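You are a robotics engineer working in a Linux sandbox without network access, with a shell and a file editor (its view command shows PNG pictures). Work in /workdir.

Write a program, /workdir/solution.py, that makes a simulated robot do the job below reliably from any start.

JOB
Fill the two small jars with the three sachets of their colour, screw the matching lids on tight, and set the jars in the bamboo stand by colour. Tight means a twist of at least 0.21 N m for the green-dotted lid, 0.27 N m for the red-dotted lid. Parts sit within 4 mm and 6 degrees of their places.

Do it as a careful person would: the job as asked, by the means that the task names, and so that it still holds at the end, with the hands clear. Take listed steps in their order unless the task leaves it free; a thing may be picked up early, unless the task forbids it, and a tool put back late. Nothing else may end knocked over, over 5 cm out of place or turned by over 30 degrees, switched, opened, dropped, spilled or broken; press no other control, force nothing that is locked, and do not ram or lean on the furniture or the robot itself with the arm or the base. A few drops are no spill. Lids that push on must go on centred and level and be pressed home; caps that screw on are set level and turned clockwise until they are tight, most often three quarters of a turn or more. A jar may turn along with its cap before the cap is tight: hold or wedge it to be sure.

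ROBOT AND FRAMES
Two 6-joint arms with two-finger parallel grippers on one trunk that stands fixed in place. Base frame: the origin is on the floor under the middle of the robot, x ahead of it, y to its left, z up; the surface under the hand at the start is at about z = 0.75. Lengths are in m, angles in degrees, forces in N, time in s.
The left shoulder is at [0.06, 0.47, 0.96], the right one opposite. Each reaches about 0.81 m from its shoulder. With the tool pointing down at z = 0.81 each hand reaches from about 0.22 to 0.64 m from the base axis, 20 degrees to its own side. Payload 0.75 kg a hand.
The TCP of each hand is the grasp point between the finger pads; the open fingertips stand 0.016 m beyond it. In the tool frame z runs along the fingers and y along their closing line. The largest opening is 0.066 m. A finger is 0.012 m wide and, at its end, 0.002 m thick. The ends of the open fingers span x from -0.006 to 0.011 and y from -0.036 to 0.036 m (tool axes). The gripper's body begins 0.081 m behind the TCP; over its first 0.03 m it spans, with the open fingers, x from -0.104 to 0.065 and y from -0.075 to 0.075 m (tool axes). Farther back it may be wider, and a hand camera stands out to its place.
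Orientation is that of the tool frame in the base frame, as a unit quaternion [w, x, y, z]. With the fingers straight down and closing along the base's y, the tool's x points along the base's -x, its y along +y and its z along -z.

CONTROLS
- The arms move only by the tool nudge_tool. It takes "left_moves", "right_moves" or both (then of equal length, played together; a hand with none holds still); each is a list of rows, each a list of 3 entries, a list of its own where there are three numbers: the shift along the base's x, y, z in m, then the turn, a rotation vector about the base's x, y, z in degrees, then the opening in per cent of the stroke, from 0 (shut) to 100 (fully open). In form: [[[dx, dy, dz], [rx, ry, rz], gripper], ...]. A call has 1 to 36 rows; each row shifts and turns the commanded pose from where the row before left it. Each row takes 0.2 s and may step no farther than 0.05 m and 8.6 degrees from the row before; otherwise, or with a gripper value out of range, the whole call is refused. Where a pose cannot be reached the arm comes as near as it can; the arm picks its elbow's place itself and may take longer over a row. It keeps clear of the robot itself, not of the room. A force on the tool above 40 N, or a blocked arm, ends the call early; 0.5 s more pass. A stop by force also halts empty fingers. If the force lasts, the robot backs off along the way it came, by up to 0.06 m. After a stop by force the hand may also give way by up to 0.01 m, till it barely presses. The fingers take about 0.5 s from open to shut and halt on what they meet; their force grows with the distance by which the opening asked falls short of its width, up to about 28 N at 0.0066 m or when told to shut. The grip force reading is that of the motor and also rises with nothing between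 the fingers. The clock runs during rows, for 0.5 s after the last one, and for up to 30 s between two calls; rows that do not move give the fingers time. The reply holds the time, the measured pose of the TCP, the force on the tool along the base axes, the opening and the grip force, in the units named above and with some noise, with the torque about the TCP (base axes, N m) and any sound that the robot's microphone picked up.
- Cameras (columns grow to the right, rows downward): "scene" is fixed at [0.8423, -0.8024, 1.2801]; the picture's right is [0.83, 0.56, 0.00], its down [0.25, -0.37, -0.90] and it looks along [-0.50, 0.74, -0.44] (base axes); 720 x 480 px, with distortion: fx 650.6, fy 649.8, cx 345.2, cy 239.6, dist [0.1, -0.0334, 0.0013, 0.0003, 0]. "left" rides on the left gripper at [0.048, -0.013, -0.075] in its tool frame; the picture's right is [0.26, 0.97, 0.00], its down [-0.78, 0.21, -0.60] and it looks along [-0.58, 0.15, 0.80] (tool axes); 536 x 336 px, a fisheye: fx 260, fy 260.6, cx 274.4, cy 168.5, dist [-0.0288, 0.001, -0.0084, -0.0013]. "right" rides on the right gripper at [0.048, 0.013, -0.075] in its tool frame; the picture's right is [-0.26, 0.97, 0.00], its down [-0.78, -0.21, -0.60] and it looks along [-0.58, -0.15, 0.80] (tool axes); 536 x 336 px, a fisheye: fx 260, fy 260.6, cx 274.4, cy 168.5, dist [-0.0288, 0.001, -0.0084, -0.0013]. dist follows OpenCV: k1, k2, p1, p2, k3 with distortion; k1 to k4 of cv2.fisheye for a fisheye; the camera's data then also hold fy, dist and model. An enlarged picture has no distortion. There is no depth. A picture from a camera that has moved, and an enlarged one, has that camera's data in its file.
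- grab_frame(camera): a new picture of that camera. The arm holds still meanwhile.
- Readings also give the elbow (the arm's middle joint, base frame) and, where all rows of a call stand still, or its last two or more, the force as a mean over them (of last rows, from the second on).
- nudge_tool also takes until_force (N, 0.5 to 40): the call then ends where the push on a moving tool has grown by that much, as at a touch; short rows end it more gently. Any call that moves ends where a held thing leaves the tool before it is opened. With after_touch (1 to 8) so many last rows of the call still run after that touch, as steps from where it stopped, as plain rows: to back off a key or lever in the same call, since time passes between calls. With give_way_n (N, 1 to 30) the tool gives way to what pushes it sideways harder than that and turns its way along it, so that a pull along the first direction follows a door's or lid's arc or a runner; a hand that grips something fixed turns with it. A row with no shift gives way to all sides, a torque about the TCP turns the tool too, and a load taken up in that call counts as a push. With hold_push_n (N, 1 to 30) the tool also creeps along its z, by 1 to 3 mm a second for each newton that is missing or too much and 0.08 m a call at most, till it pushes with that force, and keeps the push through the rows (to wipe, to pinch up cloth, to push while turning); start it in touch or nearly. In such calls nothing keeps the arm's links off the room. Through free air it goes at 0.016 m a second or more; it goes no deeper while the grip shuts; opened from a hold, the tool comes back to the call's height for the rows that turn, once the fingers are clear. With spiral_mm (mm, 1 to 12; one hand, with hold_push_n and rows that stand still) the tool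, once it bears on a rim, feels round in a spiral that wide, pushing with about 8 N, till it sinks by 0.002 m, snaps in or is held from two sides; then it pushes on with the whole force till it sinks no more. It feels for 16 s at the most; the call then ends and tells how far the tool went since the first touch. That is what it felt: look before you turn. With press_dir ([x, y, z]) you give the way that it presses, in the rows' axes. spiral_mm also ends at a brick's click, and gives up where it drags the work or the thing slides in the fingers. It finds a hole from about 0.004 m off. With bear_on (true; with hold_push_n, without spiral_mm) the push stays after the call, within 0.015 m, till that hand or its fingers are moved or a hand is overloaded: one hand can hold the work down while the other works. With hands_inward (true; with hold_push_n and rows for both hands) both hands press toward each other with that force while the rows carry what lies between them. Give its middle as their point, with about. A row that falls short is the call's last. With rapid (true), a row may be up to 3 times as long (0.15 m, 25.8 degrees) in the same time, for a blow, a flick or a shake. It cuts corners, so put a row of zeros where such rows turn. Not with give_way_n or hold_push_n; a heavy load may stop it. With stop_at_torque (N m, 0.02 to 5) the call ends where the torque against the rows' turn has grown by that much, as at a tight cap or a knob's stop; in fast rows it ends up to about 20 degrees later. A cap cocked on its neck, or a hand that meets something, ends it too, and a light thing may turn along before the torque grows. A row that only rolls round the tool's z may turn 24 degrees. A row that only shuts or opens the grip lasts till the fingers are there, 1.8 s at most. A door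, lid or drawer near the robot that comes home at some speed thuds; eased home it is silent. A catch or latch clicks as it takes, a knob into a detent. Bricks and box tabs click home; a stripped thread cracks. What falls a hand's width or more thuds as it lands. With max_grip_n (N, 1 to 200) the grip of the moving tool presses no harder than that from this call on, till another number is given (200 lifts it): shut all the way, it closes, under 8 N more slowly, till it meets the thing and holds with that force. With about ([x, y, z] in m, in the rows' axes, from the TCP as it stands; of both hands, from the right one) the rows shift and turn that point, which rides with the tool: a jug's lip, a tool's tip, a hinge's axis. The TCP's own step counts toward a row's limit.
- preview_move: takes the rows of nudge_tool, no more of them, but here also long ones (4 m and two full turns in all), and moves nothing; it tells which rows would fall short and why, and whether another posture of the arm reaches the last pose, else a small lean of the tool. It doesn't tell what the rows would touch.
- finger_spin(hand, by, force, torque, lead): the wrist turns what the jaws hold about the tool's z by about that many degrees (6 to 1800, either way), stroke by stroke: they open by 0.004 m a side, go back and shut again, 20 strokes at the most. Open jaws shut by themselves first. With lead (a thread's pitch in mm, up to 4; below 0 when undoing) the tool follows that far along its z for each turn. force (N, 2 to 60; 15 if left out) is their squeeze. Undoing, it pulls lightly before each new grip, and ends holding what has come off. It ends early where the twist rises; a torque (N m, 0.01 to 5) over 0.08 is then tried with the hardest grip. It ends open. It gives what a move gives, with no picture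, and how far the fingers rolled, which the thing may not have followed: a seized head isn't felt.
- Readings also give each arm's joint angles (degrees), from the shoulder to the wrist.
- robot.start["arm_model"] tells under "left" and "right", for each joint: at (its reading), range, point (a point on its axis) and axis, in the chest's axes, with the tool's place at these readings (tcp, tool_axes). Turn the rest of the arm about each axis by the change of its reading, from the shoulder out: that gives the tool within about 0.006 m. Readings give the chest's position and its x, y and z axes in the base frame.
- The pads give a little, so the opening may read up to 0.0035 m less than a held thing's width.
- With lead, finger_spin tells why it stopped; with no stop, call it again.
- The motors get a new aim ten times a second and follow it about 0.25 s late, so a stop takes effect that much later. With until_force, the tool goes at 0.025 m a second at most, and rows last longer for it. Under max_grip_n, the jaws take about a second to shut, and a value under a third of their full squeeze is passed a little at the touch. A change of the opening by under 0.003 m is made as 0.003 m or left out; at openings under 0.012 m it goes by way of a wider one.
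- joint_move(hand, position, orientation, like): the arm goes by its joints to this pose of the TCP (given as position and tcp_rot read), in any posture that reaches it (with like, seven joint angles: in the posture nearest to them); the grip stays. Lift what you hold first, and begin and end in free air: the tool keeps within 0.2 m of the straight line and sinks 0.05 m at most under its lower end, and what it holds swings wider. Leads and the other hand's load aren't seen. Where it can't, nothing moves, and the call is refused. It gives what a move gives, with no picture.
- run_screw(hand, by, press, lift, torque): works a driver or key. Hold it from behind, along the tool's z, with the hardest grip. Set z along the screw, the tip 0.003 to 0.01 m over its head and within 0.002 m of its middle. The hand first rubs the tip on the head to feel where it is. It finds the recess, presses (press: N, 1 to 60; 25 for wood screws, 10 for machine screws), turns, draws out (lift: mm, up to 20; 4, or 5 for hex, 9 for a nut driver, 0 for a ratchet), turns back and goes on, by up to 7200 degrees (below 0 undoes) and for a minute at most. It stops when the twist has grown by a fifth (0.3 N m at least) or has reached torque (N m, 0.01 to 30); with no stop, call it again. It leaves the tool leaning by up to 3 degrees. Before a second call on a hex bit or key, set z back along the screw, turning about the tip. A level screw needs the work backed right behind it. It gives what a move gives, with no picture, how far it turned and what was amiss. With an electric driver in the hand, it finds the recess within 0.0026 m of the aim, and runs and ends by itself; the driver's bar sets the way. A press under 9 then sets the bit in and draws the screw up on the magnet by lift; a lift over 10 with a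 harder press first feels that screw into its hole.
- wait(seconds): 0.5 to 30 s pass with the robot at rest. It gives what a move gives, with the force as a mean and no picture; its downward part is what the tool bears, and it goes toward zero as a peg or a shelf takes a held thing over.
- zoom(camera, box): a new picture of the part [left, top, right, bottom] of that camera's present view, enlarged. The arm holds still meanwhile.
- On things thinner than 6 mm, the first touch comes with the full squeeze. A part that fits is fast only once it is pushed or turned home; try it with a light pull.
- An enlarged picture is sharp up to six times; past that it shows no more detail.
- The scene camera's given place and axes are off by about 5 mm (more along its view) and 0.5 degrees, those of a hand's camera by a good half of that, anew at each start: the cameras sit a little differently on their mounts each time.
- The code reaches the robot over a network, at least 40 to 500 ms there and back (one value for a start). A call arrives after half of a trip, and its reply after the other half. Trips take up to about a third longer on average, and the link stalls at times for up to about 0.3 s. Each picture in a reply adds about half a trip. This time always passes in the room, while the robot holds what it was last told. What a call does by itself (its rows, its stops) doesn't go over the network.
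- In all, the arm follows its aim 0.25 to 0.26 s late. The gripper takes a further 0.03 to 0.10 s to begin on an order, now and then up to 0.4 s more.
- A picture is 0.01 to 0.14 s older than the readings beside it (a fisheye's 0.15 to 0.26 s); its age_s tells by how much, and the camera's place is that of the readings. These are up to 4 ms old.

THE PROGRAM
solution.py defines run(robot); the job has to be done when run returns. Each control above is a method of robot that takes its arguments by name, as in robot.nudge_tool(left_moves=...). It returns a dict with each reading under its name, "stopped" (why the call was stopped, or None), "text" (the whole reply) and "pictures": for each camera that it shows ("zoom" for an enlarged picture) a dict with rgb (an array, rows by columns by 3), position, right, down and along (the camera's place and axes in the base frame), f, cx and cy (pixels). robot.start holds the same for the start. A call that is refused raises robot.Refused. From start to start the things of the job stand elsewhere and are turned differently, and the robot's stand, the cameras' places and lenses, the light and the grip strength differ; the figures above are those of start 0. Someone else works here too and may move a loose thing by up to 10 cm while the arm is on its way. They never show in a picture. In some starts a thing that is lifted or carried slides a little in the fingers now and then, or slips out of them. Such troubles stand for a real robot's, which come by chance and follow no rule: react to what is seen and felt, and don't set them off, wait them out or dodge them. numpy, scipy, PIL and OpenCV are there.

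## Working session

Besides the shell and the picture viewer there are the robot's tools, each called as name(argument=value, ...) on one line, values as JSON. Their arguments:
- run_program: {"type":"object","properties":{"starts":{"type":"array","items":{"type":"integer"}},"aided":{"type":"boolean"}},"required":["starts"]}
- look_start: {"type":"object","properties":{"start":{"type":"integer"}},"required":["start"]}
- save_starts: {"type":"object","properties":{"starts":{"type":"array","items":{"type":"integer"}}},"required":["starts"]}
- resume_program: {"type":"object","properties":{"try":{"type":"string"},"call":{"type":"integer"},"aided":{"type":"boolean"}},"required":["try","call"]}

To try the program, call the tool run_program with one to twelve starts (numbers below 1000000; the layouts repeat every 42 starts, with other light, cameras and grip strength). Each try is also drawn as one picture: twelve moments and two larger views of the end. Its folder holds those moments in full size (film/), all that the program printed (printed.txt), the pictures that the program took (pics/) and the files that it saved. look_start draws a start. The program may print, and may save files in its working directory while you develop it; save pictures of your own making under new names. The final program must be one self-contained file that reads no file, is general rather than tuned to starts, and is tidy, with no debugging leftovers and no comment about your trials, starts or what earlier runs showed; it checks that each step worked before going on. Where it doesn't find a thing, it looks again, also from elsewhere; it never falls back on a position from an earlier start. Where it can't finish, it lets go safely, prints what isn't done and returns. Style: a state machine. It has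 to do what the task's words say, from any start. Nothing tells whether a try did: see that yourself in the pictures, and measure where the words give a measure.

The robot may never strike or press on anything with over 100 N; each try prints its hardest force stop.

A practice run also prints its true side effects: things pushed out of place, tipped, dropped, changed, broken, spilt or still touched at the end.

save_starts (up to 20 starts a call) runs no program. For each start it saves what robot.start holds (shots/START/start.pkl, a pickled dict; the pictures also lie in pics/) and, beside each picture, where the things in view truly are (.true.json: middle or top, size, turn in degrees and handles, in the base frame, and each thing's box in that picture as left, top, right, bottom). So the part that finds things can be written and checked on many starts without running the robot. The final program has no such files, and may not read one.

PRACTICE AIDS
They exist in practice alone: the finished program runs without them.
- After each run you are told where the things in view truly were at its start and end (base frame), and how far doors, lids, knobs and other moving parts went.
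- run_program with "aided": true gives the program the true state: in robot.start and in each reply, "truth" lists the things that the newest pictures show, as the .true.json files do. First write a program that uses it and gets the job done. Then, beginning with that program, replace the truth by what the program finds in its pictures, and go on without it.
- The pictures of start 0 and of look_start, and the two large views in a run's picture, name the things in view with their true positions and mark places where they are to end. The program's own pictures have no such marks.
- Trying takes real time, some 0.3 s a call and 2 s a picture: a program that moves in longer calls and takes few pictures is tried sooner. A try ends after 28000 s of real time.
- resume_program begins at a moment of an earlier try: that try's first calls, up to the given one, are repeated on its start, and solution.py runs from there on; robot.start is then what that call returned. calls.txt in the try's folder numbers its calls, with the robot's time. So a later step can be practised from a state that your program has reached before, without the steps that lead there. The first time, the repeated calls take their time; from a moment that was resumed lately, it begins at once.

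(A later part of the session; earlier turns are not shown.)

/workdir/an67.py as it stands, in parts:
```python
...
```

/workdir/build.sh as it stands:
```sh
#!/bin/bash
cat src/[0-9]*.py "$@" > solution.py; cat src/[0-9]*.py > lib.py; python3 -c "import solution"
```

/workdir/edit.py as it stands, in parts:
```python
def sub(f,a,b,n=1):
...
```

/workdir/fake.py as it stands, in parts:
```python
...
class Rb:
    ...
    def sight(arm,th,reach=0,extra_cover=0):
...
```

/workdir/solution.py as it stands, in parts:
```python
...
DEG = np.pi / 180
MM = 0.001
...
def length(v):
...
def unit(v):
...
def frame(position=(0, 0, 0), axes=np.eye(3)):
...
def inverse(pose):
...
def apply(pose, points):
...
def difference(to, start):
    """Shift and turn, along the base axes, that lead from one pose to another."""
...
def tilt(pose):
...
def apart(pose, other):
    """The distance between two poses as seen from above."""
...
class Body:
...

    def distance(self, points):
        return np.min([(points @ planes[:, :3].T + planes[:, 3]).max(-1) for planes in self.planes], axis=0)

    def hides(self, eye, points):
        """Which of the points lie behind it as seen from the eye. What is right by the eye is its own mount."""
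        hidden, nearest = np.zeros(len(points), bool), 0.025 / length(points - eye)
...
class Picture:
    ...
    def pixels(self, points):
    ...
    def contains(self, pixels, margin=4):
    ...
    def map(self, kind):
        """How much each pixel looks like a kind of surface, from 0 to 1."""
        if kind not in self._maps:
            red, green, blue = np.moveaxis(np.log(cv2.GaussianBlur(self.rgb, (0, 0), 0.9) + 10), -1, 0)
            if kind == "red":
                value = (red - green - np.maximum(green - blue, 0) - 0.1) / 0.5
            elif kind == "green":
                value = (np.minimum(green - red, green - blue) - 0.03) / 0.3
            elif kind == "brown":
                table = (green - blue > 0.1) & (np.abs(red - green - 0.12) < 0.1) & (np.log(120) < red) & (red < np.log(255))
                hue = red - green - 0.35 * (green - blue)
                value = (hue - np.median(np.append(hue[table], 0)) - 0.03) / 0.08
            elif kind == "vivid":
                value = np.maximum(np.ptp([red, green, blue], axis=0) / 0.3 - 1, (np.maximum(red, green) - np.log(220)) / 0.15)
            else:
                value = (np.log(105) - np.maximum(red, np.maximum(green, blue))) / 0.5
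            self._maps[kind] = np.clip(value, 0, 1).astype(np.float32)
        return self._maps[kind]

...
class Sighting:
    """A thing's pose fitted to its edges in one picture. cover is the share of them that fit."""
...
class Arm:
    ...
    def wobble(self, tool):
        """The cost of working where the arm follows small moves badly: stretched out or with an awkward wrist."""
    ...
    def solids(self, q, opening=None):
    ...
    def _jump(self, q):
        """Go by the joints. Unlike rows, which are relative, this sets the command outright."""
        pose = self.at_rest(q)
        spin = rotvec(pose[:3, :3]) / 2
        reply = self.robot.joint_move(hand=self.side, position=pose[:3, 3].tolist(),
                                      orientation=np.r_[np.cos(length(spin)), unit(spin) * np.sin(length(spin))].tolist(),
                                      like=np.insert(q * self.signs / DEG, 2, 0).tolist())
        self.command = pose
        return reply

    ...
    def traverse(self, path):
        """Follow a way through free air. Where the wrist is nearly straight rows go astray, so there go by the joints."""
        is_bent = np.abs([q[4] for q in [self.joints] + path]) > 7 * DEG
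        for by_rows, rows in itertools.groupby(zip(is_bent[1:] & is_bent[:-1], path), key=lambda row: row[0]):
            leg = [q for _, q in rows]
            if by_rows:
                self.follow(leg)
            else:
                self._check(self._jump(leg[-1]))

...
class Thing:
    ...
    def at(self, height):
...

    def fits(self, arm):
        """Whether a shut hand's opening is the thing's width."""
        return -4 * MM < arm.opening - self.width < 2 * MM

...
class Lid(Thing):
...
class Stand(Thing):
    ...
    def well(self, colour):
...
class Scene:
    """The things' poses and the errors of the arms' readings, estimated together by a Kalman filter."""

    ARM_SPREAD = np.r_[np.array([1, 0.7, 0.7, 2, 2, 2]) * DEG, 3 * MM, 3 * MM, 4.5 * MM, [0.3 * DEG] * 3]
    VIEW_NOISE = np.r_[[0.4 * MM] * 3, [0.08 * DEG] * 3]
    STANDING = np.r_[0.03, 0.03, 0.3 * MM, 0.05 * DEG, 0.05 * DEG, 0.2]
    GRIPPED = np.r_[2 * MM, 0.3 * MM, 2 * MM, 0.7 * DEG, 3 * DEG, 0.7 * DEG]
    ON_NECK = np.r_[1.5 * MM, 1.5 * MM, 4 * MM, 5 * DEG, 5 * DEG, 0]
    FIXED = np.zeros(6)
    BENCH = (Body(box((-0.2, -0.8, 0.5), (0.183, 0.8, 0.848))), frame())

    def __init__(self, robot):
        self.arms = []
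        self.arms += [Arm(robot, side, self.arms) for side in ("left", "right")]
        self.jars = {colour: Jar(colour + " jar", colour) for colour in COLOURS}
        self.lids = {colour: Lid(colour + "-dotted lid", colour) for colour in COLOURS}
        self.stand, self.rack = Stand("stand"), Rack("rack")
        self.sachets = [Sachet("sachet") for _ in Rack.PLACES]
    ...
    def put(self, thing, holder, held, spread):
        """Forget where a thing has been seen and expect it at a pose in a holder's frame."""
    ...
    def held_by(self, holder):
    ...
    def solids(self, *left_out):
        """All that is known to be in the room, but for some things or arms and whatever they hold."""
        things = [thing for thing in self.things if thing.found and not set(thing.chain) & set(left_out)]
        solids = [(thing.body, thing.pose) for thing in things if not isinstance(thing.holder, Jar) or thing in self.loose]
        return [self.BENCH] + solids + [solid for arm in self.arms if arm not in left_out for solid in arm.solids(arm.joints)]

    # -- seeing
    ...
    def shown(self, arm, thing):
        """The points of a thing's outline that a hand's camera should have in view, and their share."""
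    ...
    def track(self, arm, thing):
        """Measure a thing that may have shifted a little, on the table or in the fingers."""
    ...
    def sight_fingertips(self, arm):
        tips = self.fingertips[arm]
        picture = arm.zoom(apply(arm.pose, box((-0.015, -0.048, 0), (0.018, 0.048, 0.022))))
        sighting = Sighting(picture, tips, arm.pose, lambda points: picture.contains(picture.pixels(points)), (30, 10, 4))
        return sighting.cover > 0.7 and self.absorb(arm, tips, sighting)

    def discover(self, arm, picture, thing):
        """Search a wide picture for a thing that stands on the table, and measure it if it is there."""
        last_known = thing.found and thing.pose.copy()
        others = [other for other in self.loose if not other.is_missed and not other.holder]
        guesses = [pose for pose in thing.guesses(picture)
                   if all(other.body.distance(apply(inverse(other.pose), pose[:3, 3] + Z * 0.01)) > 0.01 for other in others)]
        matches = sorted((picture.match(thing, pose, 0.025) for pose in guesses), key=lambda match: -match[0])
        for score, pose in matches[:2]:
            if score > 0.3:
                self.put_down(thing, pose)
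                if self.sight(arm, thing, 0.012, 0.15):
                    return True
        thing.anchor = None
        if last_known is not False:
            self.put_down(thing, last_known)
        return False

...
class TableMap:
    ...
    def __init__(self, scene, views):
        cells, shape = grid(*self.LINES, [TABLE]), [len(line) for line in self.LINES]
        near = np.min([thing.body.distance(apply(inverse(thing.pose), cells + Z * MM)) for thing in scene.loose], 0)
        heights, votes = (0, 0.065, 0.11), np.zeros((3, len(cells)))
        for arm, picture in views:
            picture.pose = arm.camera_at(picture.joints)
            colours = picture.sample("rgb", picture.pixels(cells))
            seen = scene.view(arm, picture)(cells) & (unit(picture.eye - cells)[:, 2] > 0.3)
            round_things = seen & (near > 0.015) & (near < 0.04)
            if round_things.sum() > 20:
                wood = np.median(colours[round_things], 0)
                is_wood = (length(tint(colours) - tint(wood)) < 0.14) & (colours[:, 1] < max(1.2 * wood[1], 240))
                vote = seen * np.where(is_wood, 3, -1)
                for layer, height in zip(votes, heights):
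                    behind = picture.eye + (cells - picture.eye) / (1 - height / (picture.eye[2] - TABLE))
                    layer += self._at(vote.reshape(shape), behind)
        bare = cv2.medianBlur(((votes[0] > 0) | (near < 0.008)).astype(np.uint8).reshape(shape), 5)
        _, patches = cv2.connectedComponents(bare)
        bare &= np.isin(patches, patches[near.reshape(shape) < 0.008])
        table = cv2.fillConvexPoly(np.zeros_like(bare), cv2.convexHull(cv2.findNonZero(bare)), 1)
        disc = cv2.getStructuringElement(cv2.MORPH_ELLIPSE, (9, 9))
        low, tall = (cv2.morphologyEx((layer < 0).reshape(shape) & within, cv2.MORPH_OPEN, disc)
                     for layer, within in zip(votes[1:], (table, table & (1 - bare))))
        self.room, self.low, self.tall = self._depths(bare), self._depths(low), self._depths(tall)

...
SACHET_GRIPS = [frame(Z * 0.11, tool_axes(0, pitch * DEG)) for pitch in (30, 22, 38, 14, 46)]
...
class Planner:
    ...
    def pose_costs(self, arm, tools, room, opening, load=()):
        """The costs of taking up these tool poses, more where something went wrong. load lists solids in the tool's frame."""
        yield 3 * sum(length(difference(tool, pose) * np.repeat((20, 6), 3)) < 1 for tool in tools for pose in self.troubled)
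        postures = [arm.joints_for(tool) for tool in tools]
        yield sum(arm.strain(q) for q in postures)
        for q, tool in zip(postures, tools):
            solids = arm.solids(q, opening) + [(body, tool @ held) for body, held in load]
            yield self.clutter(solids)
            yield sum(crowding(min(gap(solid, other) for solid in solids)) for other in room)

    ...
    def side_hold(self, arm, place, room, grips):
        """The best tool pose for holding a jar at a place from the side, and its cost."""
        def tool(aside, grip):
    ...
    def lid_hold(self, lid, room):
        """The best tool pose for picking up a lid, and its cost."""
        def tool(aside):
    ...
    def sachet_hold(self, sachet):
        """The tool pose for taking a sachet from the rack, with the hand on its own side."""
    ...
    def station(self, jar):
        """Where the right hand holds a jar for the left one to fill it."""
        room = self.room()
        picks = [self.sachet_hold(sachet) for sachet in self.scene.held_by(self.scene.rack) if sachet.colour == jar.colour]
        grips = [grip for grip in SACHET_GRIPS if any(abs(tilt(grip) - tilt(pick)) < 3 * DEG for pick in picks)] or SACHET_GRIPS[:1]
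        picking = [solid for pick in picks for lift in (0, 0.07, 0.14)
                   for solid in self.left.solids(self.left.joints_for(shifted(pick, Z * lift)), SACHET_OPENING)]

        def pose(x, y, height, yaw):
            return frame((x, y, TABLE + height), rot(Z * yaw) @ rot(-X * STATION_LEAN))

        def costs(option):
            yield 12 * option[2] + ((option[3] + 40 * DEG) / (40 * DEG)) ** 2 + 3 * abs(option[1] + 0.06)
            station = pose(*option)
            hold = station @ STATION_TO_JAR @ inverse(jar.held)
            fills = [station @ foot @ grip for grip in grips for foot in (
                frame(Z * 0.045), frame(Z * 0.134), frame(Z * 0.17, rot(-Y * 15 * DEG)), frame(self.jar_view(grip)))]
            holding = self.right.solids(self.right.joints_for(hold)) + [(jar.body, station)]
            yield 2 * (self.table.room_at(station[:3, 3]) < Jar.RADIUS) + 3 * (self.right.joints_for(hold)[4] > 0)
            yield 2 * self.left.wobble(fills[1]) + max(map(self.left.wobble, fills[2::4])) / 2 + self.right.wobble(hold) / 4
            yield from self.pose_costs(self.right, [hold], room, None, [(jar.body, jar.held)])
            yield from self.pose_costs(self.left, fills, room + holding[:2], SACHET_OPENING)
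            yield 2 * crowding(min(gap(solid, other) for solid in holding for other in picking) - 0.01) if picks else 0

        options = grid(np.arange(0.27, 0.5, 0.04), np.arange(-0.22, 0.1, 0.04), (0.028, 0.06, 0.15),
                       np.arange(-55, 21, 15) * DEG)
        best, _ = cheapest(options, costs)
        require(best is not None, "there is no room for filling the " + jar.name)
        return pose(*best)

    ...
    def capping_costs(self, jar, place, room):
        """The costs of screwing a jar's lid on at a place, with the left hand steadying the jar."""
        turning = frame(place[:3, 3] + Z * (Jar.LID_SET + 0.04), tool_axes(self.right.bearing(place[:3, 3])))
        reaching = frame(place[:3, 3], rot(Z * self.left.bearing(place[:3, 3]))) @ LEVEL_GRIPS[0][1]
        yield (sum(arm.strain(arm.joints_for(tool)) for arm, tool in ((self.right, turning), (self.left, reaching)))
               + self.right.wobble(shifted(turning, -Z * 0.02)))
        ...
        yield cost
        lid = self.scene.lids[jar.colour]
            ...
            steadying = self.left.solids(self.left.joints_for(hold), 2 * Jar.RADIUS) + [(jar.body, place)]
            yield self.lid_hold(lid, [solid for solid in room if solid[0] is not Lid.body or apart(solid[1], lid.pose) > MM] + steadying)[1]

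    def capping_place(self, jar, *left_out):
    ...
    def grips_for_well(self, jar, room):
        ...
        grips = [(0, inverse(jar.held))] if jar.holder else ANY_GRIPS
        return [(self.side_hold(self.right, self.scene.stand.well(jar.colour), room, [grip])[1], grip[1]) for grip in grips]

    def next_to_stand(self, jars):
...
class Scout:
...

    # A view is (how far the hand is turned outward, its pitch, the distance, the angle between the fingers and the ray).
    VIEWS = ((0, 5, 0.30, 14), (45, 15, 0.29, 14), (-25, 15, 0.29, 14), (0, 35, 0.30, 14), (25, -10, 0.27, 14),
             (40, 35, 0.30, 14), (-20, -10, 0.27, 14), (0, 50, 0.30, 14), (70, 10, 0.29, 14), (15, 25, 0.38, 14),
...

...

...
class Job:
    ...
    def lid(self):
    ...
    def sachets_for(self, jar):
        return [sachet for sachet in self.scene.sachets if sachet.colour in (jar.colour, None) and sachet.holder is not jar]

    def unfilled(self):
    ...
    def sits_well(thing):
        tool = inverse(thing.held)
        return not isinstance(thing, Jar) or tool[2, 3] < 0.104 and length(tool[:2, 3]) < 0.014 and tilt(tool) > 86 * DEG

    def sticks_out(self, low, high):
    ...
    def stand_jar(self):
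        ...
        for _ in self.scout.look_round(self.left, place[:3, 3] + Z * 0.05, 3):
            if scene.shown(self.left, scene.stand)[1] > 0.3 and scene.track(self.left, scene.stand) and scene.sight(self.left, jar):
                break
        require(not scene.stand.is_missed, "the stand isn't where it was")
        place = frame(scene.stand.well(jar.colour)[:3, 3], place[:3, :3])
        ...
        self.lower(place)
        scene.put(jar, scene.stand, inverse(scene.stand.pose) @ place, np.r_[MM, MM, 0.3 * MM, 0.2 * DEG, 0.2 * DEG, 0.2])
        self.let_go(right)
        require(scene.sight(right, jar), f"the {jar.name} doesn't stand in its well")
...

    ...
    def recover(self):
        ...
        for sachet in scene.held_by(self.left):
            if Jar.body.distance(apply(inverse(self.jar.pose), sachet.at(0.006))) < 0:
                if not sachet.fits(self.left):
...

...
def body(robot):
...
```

```bash
cd /workdir && python3 an67.py 037 032 | cut -c1-150; cat edit.py; cat tr.sh
```

```text
032:42 r grip 33.4 32.9 free 0.12 [33, 37, 42, 49, 49, 0]
032:42 g grip 33.1 33.0 free 0.09 [33, 35, 37, 41, 41, 64, 92, -11]
032:43 r grip 20.0 21.4 free 0.10 [38, 37, 45, 52, 51, 8]
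032:43 g grip 20.8 20.3 free 0.09 [33, 37, 44, 45, -9]
032:44 r grip 32.4 31.4 free 0.12 [34, 43, 47, 52, 56, 4]
032:44 g grip 32.9 33.0 free 0.08 [27, 32, 33, 40, 45, 51, 1]
032:45 r grip 31.8 33.2 free 0.15 [30, 41, 44, 50, 53]
032:45 g grip 32.8 33.2 free 0.08 [35, 39, 40, 46, 50, 1]
032:46 r grip 32.7 32.7 free 0.09 [34, 45, 56, 52, 5]
032:46 g grip 33.2 33.0 free 0.07 [31, 33, 35, 46, 43]
032:47 g grip 27.8 28.8 free 0.06 [35, 44, 50]
032:48 r grip 29.1 28.7 free 0.08 [39, 33, 49, 52, 0]
032:48 g grip 29.1 29.4 free 0.06 [33, 30, 35, 40, 39, 54, 95, -9]
032:49 r grip 23.3 22.6 free 0.14 [36, 45, 47, 54, 63, 1]
032:49 g grip 22.8 23.3 free 0.11 [31, 28, 37, 42, 42, 45, 48, 2]
032:50 r grip 24.3 24.3 free 0.07 [32, 37, 41, 44, 54, 62, 3]
032:50 g grip 23.1 23.2 free 0.07 [34, 32, 40, 41, 42, 45, 48]
032:51 r grip 27.0 26.9 free 0.08 [33, 42, 46, 53, 56, -1]
032:51 g grip 27.0 27.0 free 0.08 [32, 36, 42, 47, 47]
032:52 r grip 32.8 33.1 free 0.12 [28, 40, 36, 51, 53, -1]
032:52 g grip 32.4 33.1 free 0.09 [35, 38, 42, 44, 42, 44]
032:53 r grip 30.8 31.0 free 0.10 [41, 43, 46, 52, 54, 6]
032:53 g grip 31.1 31.6 free 0.09 [33, 34, 36, 42, 42, 46, 101, -2]
037:1010 r grip 32.7 32.2 free 0.08 [28, 32, 38, 46, 53, 54, 2]
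037:1010 g grip 32.8 33.2 free 0.09 [31, 40, 33, 46, 46, 4]
037:1019 r grip 33.3 32.6 free 0.09 [27, 31, 37, 42, 46, 50, 55, -1]
037:1019 g grip 32.6 33.1 free 0.10 [35, 41, 42, 43, 50, 3]
037:1027 r grip 33.0 32.7 free 0.10 [35, 38, 50, 63, -11]
037:1027 g grip 32.3 32.6 free 0.08 [38, 41, 43, 43]
037:1034 r grip 33.0 32.6 free 0.10 [26, 40, 36, 43, 57, 56, 1]
037:1034 g grip 32.8 33.4 free 0.09 [26, 32, 39, 45, 45, -1]
037:1036 r grip 30.8 31.1 free 0.11 [33, 44, 45, 51, 52, 3]
037:1036 g grip 30.6 31.0 free 0.09 [32, 36, 37, 53, 49, 7]
037:1039 r grip 33.5 32.9 free 0.11 [40, 48, 51, 61, 2]
037:1039 g grip 33.3 32.8 free 0.12 [27, 25, 36, 37, 39, 46, 48, 3]
037:1040 r grip 33.4 33.1 free 0.06 [31, 30, 33, 37, 43, 47, 47, 102, 121, -11]
037:1040 g grip 32.4 33.3 free 0.08 [32, 45, 38, 41, 43, 56, 3]
037:1045 r grip 33.4 33.1 free 0.11 [35, 41, 49, 46, 55, 56, 0]
037:1045 g grip 33.4 31.7 free 0.08 [28, 33, 34, 39, 41, 49, 46]
037:1052 r grip 30.1 30.1 free 0.12 [30, 36, 35, 47, 47, 53, 52, 3]
037:1052 g grip 29.7 29.5 free 0.08 [35, 36, 43, 44]
037:1053 r grip 27.1 27.0 free 0.11 [30, 24, 31, 35, 41, 49, 47, 54, 52, 2]
037:1053 g grip 26.7 26.9 free 0.08 [34, 38, 39, 44, 51, -8]
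037:1069 r grip 32.9 32.6 free 0.10 [33, 36, 43, 45, 54, 56, 1]
037:1069 g grip 32.9 33.2 free 0.10 [30, 28, 39, 40, 47, 42, 59, 3]
037:47 r grip 28.6 28.9 free 0.08 [33, 43, 48, 56, 61, 0]
037:47 g grip 27.7 29.3 free 0.08 [26, 28, 27, 39, 32, 42, 44, -12]
def sub(f,a,b,n=1):
    f='src/'+[x for x in __import__('os').listdir('src') if x.startswith(f)][0]
    s=open(f).read(); assert s.count(a)==n,(f,s.count(a),a); open(f,'w').write(s.replace(a,b))
#!/bin/bash
# troubles of a run batch
for d in runs/$1_*; do echo "== $d $(tail -1 $d/out.txt | cut -c1-60)"; grep -B${2:-1} -E "^[a-z_]+: " $d/out.txt | grep -v '^--' | sed 's/  */ /g' | cut -c1-150 | head -${3:-6}; done
```

```bash
cd /workdir && PYTHONPATH=. python3 - <<'EOF'
from edit import sub
sub('60', '''            if any(len(twists) >= count and min(twists[-count:]) > free + needed + spare for count, spare in ((2, 0.12), (5, 0.05))):
''', '''            if any(len(twists) >= count and min(twists[-count:]) > free + needed + spare for count, spare in self.PROOFS):
''')
sub('60', '''    def __init__(self, robot):
        self.robot, self.scene = robot, Scene(robot)
''', '''    # The twist is read with noise. A lid is tight once so many readings in a row pass the needed twist by so much.
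    PROOFS = ((1, 0.22), (2, 0.12), (5, 0.05))

    def __init__(self, robot):
        self.robot, self.scene = robot, Scene(robot)
''')
sub('60', '''        expected = thing.at(tool[2, 3] - thing.at(0)[2])
        height = tool[2, 3] - thing.at(0)[2]
''', '''        height = tool[2, 3] - thing.at(0)[2]
        expected = thing.at(height)
''')
sub('40', '''        sighting.oddness = np.sqrt(surprise @ weight @ surprise)
        agrees = sighting.oddness < 7
''', '''        agrees = np.sqrt(surprise @ weight @ surprise) < 7
''')
EOF
./build.sh && python3 - <<'EOF'
import ast, re, collections
src = open('/workdir/solution.py').read()
t = ast.parse(src)
names = collections.Counter(re.findall(r'[A-Za-z_][A-Za-z_0-9]*', src))
defs = set()
for n in ast.walk(t):
    if isinstance(n, (ast.FunctionDef, ast.ClassDef)): defs.add(n.name)
    if isinstance(n, ast.Name) and isinstance(n.ctx, ast.Store): defs.add(n.id)
    if isinstance(n, ast.Attribute) and isinstance(n.ctx, ast.Store): defs.add(n.attr)
    if isinstance(n, ast.arg): defs.add(n.arg)
print([d for d in defs if names[d] < 2])
# attributes stored but never loaded
st = {n.attr for n in ast.walk(t) if isinstance(n, ast.Attribute) and isinstance(n.ctx, ast.Store)}
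ld = {n.attr for n in ast.walk(t) if isinstance(n, ast.Attribute) and isinstance(n.ctx, ast.Load)}
print('stored only', st - ld)
# per function unused locals/args
for f in ast.walk(t):
    if isinstance(f, ast.FunctionDef):
        s = {n.id for n in ast.walk(f) if isinstance(n, ast.Name) and isinstance(n.ctx, ast.Store)} | {a.arg for a in f.args.args}
        l = {n.id for n in ast.walk(f) if isinstance(n, ast.Name) and isinstance(n.ctx, ast.Load)}
        u = s - l - {'_', 'self'}
        if u: print(f.name, u)
print(len(src.splitlines()), max(map(len, src.splitlines())), sum(len(l) > 120 for l in src.splitlines()))
for i, l in enumerate(src.splitlines(), 1):
    if len(l) > 120: print(i, len(l), l.strip()[:60])
EOF
```

```text
[]
stored only set()
outline {'eye'}
outline {'eye'}
outline {'eye'}
2000 140 21
276 125 table = (green - blue > 0.1) & (np.abs(red - green - 0.12) <
280 127 value = np.maximum(np.ptp([red, green, blue], axis=0) / 0.3 
531 122 orientation=np.r_[np.cos(length(spin)), unit(spin) * np.sin(
573 122 """Follow a way through free air. Where the wrist is nearly 
915 123 solids = [(thing.body, thing.pose) for thing in things if no
916 126 return [self.BENCH] + solids + [solid for arm in self.arms i
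1011 122 sighting = Sighting(picture, tips, arm.pose, lambda points: 
1019 126 if all(other.body.distance(apply(inverse(other.pose), pose[:
1141 126 """The costs of taking up these tool poses, more where somet
1142 125 yield 3 * sum(length(difference(tool, pose) * np.repeat((20,
1277 123 picks = [self.sachet_hold(sachet) for sachet in self.scene.h
1278 132 grips = [grip for grip in SACHET_GRIPS if any(abs(tilt(grip)
1293 124 yield 2 * self.left.wobble(fills[1]) + max(map(self.left.wob
1330 140 yield self.lid_hold(lid, [solid for solid in room if solid[0
1391 124 return [(self.side_hold(self.right, self.scene.stand.well(ja
1412 121 # A view is (how far the hand is turned outward, its pitch, 
1567 124 return [sachet for sachet in self.scene.sachets if sachet.co
1601 121 return not isinstance(thing, Jar) or tool[2, 3] < 0.104 and 
1909 122 if any(len(twists) >= count and min(twists[-count:]) > free 
1917 132 if scene.shown(self.left, scene.stand)[1] > 0.3 and scene.tr
1923 122 scene.put(jar, scene.stand, inverse(scene.stand.pose) @ plac
```

```bash
cd /workdir && cp -r src tmp/src_before_tidy && PYTHONPATH=. python3 - <<'EOF'
from edit import sub
sub('10', '''                table = (green - blue > 0.1) & (np.abs(red - green - 0.12) < 0.1) & (np.log(120) < red) & (red < np.log(255))
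''', '''                table = (green - blue > 0.1) & (np.abs(red - green - 0.12) < 0.1)
                table &= (np.log(120) < red) & (red < np.log(255))
''')
sub('10', '''                value = np.maximum(np.ptp([red, green, blue], axis=0) / 0.3 - 1, (np.maximum(red, green) - np.log(220)) / 0.15)
''', '''                glare = (np.maximum(red, green) - np.log(220)) / 0.15
                value = np.maximum(np.ptp([red, green, blue], axis=0) / 0.3 - 1, glare)
''')
sub('20', '''        reply = self.robot.joint_move(hand=self.side, position=pose[:3, 3].tolist(),
                                      orientation=np.r_[np.cos(length(spin)), unit(spin) * np.sin(length(spin))].tolist(),
''', '''        quaternion = np.r_[np.cos(length(spin)), unit(spin) * np.sin(length(spin))]
        reply = self.robot.joint_move(hand=self.side, position=pose[:3, 3].tolist(), orientation=quaternion.tolist(),
''')
sub('20', '''"""Follow a way through free air. Where the wrist is nearly straight rows go astray, so there go by the joints."""''',
    '''"""Follow a way through free air: by rows, or by the joints where a straight wrist makes rows go astray."""''')
sub('40', '''        solids = [(thing.body, thing.pose) for thing in things if not isinstance(thing.holder, Jar) or thing in self.loose]
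        return [self.BENCH] + solids + [solid for arm in self.arms if arm not in left_out for solid in arm.solids(arm.joints)]
''', '''        in_the_open = [thing for thing in things if not isinstance(thing.holder, Jar) or thing in self.loose]
        arms = [solid for arm in self.arms if arm not in left_out for solid in arm.solids(arm.joints)]
        return [self.BENCH] + [(thing.body, thing.pose) for thing in in_the_open] + arms
''')
sub('40', '''        sighting = Sighting(picture, tips, arm.pose, lambda points: picture.contains(picture.pixels(points)), (30, 10, 4))
''', '''        sighting = Sighting(picture, tips, arm.pose, lambda points: picture.contains(picture.pixels(points)),
                            (30, 10, 4))
''')
sub('40', '''                   if all(other.body.distance(apply(inverse(other.pose), pose[:3, 3] + Z * 0.01)) > 0.01 for other in others)]
''', '''                   if all(other.distance(pose[:3, 3] + Z * 0.01) > 0.01 for other in others)]
''')
sub('30', '''    def fits(self, arm):
''', '''    def distance(self, points):
        return self.body.distance(apply(inverse(self.pose), points))

    def fits(self, arm):
''')
sub('45', '''thing.body.distance(apply(inverse(thing.pose), cells + Z * MM))''', '''thing.distance(cells + Z * MM)''')
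sub('60', '''Jar.body.distance(apply(inverse(self.jar.pose), sachet.at(0.006))) < 0''', '''self.jar.distance(sachet.at(0.006)) < 0''')
sub('50', '''        """The costs of taking up these tool poses, more where something went wrong. load lists solids in the tool's frame."""
        yield 3 * sum(length(difference(tool, pose) * np.repeat((20, 6), 3)) < 1 for tool in tools for pose in self.troubled)
''', '''        """The costs of these tool poses, more where something went wrong. load lists solids in the tool's frame."""
        yield 3 * sum(length(difference(tool, pose) * np.repeat((20, 6), 3)) < 1
                      for tool in tools for pose in self.troubled)
''')
sub('50', '''        picks = [self.sachet_hold(sachet) for sachet in self.scene.held_by(self.scene.rack) if sachet.colour == jar.colour]
        grips = [grip for grip in SACHET_GRIPS if any(abs(tilt(grip) - tilt(pick)) < 3 * DEG for pick in picks)] or SACHET_GRIPS[:1]
''', '''        in_rack = self.scene.held_by(self.scene.rack)
        picks = [self.sachet_hold(sachet) for sachet in in_rack if sachet.colour == jar.colour]
        grips = [grip for grip in SACHET_GRIPS if any(abs(tilt(grip) - tilt(pick)) < 3 * DEG for pick in picks)]
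        grips = grips or SACHET_GRIPS[:1]
''')
sub('50', '''            yield 2 * self.left.wobble(fills[1]) + max(map(self.left.wobble, fills[2::4])) / 2 + self.right.wobble(hold) / 4
''', '''            yield (2 * self.left.wobble(fills[1]) + max(map(self.left.wobble, fills[2::4])) / 2
                   + self.right.wobble(hold) / 4)
''')
sub('50', '''            yield self.lid_hold(lid, [solid for solid in room if solid[0] is not Lid.body or apart(solid[1], lid.pose) > MM] + steadying)[1]
''', '''            others = [(body, pose) for body, pose in room if body is not Lid.body or apart(pose, lid.pose) > MM]
            yield self.lid_hold(lid, others + steadying)[1]
''')
sub('50', '''        return [(self.side_hold(self.right, self.scene.stand.well(jar.colour), room, [grip])[1], grip[1]) for grip in grips]
''', '''        well = self.scene.stand.well(jar.colour)
        return [(self.side_hold(self.right, well, room, [grip])[1], grip[1]) for grip in grips]
''')
sub('55', '''    # A view is (how far the hand is turned outward, its pitch, the distance, the angle between the fingers and the ray).
''', '''    # A view is (how far the hand is turned outward, its pitch, the distance, the angle from the fingers to the ray).
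''')
sub('60', '''        return [sachet for sachet in self.scene.sachets if sachet.colour in (jar.colour, None) and sachet.holder is not jar]
''', '''        return [sachet for sachet in self.scene.sachets
                if sachet.colour in (jar.colour, None) and sachet.holder is not jar]
''')
sub('60', '''        return not isinstance(thing, Jar) or tool[2, 3] < 0.104 and length(tool[:2, 3]) < 0.014 and tilt(tool) > 86 * DEG
''', '''        is_round_the_body = tool[2, 3] < 0.104 and length(tool[:2, 3]) < 0.014 and tilt(tool) > 86 * DEG
        return is_round_the_body or not isinstance(thing, Jar)
''')
sub('60', '''            if any(len(twists) >= count and min(twists[-count:]) > free + needed + spare for count, spare in self.PROOFS):
                return True
''', '''            for count, spare in self.PROOFS:
                if len(twists) >= count and min(twists[-count:]) > free + needed + spare:
                    return True
''')
sub('60', '''            if scene.shown(self.left, scene.stand)[1] > 0.3 and scene.track(self.left, scene.stand) and scene.sight(self.left, jar):
                break
''', '''            is_in_view = scene.shown(self.left, scene.stand)[1] > 0.3
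            if is_in_view and scene.track(self.left, scene.stand) and scene.sight(self.left, jar):
                break
''')
sub('60', '''        scene.put(jar, scene.stand, inverse(scene.stand.pose) @ place, np.r_[MM, MM, 0.3 * MM, 0.2 * DEG, 0.2 * DEG, 0.2])
''', '''        scene.put(jar, scene.stand, inverse(scene.stand.pose) @ place, scene.IN_WELL)
''')
sub('40', '''    FIXED = np.zeros(6)
''', '''    IN_WELL = np.r_[MM, MM, 0.3 * MM, 0.2 * DEG, 0.2 * DEG, 0.2]
    FIXED = np.zeros(6)
''')
EOF
./build.sh && awk 'length>120' solution.py | wc -l; cat allfake.sh; sed -n 1,200p fake.py | head -120
```

```text
0
export OMP_NUM_THREADS=1; python3 fake.py $1 $(seq 0 2 38) > tmp/f0.txt 2>&1 & python3 fake.py $1 $(seq 1 2 39) > tmp/f1.txt 2>&1; wait
cat tmp/f0.txt tmp/f1.txt | sort -n | sed 's/tak. put. //; s/tak. put. //; s/tak. put. sta/S/g; s/tak\(.\) put./mv\1/g' | cut -c1-170
"""Kinematic dry run of the job against the true layouts: logic, planning time and clearances."""
import lib, sys, time, pickle
from lib import *
from layouts import things
np.set_printoptions(suppress=True,linewidth=220,precision=1)
def pz(p): return '%s y%.0f' % (np.round(p[:3, 3] * 1000 - [0, 0, 750]), heading(p[:3, 0]) / DEG)
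class Rb:
    class Refused(Exception): pass
def world(s):
    T=things(s); d={t['name']:t for t in T}; b=d.get('kitchen scale tare button')
    btn=np.array(b['centre'][:2]) if b else np.array(d['kitchen scale']['centre'][:2])-[0.083,0.06]
    clutter={'box':(Body(block((0.215,0.28,0.37))),on_table(btn+[0.084,0.372],-2*DEG)),'scale':(Body(block((0.22,0.17,0.02))),on_table(btn+[0.083,0.06],3*DEG)),
             'bowl':(Body(cylinder(0.075,0.068)),on_table(btn+[0.073,-0.37]))}
    return T,d,btn,clutter
def carry(c):
    c=np.array(c+[Z*0]*2); d=length(np.diff(c,axis=0)); d*=d<0.06; return d.sum(),d@(c[1:,2]>0.83)
def dry(s,verbose=False,swap=False,hook=None):
    T,d,btn,clutter=world(s); r=Rb(); r.start=pickle.load(open(f'shots/{s}/start.pkl','rb')); job=Job(r); sc=job.scene
    jars=[t for t in T if t['name']=='small jar']; jars.sort(key=lambda t:t['centre'][1],reverse=swap)
    true={sc.stand:d['bamboo jar stand'],sc.rack:d['sachet rack'],sc.lids['green']:d['green-dotted lid'],sc.lids['red']:d['red-dotted lid'],sc.jars['green']:jars[0],sc.jars['red']:jars[1]}
    carried=[]; worst={}; state=['']; rows=[0]; twisted=[0]; trace=[]
    for arm in sc.arms:
        arm.reading=dict(arm.reading)
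        def follow(path,touching=False,arm=arm):
            rows[0]+=len(path)+6
            for q in path:
                so=arm.solids(q); so+=[(t.body,so[0][1]@t.held) for t in sc.held_by(arm)]
                for t in sc.held_by(arm):
                    if isinstance(t,Jar): carried.append((so[0][1]@t.held)[:3,3])
                for n,c in clutter.items():
                    g=min(gap(x,c) for x in so)
                    if g<worst.get(n,(1,))[0]: worst[n]=(g,state[0],arm.side)+((pz(so[0][1]),np.round(q/DEG),pz(arm.pose),pz(arm.tool_at(path[-1]))) if verbose else ())
                if not path: continue
                m=min((q-arm.LOW).min(),(arm.HIGH-q).min())
                if m<0: print('   LIMIT',state[0],arm.side,q/DEG); break
            if path: arm.joints=path[-1]
        arm.traverse=follow
        def send(poses,arm=arm,**k):
            q=arm.solve(poses[-1],arm.joints); dq=q[5]-arm.joints[5]; arm.joints=np.r_[arm.joints[:5],q[5]]; twisted[0]+=max(dq,0); rows[0]+=3
            arm.reading['right_wrist_torque']=[0,0,0.09+max(0,twisted[0]/DEG-350)*0.02]
        def set_grip(w,force=200,arm=arm):
            arm.reading[arm.side+'_opening']=min(w,0.066) if w else 0.006 if force<10 else 0.058; rows[0]+=5; arm.grip=w/0.00066
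        arm.follow,arm.send,arm.set_grip=follow,send,set_grip; arm.look=lambda arm=arm: None
    def sight(arm,th,reach=0,extra_cover=0):
        sh=sc.shown(arm,th)[1] if th not in sc.sachets else 1
        if sh<0.25 and verbose: print('      not shown',arm.side,th.name,round(sh,2))
        th.is_missed&=sh<0.25
        return sh>=0.25
    job.sticks_out=lambda lo,hi: lo>0.135
    sc.sight=sight; sc.sight_fingertips=lambda arm: True
    def search(arm,ths):
        for lookout in list(job.plan.lookouts(arm))[:2]:
            if all(t.found for t in ths) and arm is job.left: return
            job.scout.travel(arm,lookout)
            for t in ths: sc.put_down(t,on_table(true[t]['centre'],true[t]['yaw']*DEG)); t.is_missed=False
    job.scout.search=search
    def colours(arm):
        for i,x in enumerate(sc.sachets): x.colour='green' if i in(0,3,4) else 'red'
    job.scout.read_colours=colours
    def table(scene,views):
        t=TM.__new__(TM); cells=grid(*t.LINES,[TABLE+MM]); bare=(cells[:,0]>btn[0]+EDGE[0])&(cells[:,1]>btn[1]+EDGE[1])
        for body,pose in list(clutter.values())+[(x.body,x.pose) for x in sc.loose[:0]]: bare&=body.distance(apply(inverse(pose),cells))>0.01
        sh=[len(l) for l in t.LINES]; m=lambda x:t._depths(x.astype(np.uint8).reshape(sh)); ins=lambda n:clutter[n][0].distance(apply(inverse(clutter[n][1]),cells+Z*0.01))<0.002
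        t.room,t.low,t.tall=m(bare),m(ins('bowl')|ins('box')),m(ins('box')); return t
    lib.TableMap=table
    st=job.survey; slow=0; t0=time.process_time()
    for n in range(80):
        state[0]=st.__name__; t=time.process_time()
        if st.__name__=='set_lid': twisted[0]=0
        if hook: hook(job,st)
        try: nx=st()
        except Trouble as e: print(s,'TROUBLE',st.__name__,e); break
        dt=time.process_time()-t; slow=max(slow,dt)
        if st.__name__ in('take_jar','put_jar','steady_jar','stand_jar'): trace.append(st.__name__[:3]+job.jar.colour[0].upper())
        if verbose: print(st.__name__,job.jar and job.jar.name,'%.1fs'%dt,job.jar and pz(job.jar.pose),'L',np.round(job.left.joints/DEG),'R',np.round(job.right.joints/DEG))
        st=nx
        if st is None: job.finish(); break
    print(s,'done' if not job.unplaced() else 'FAIL',' '.join(trace),'cpu %.0f slowest %.1f sim %.0f'%(time.process_time()-t0,slow,rows[0]*0.2),'carry %.1f hi %.2f'%carry(carried),{k:(round(v[0]*1000),)+v[1:] for k,v in worst.items() if v[0]<0.012},flush=True)
    return job
EDGE=(-0.305,-0.495); TM=TableMap
if __name__=='__main__':
    for s in sys.argv[2:]: dry(int(s),'v' in sys.argv[1],'s' in sys.argv[1])
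```

```bash
cd /workdir && ./build.sh src/dev.py && (nohup bash -c 'bash allfake.sh s > tmp/allfake_s.txt 2>&1; bash allfake.sh - > tmp/allfake_n.txt 2>&1' >/dev/null 2>&1 &) ; sleep 2
```

```text
(no output)
```

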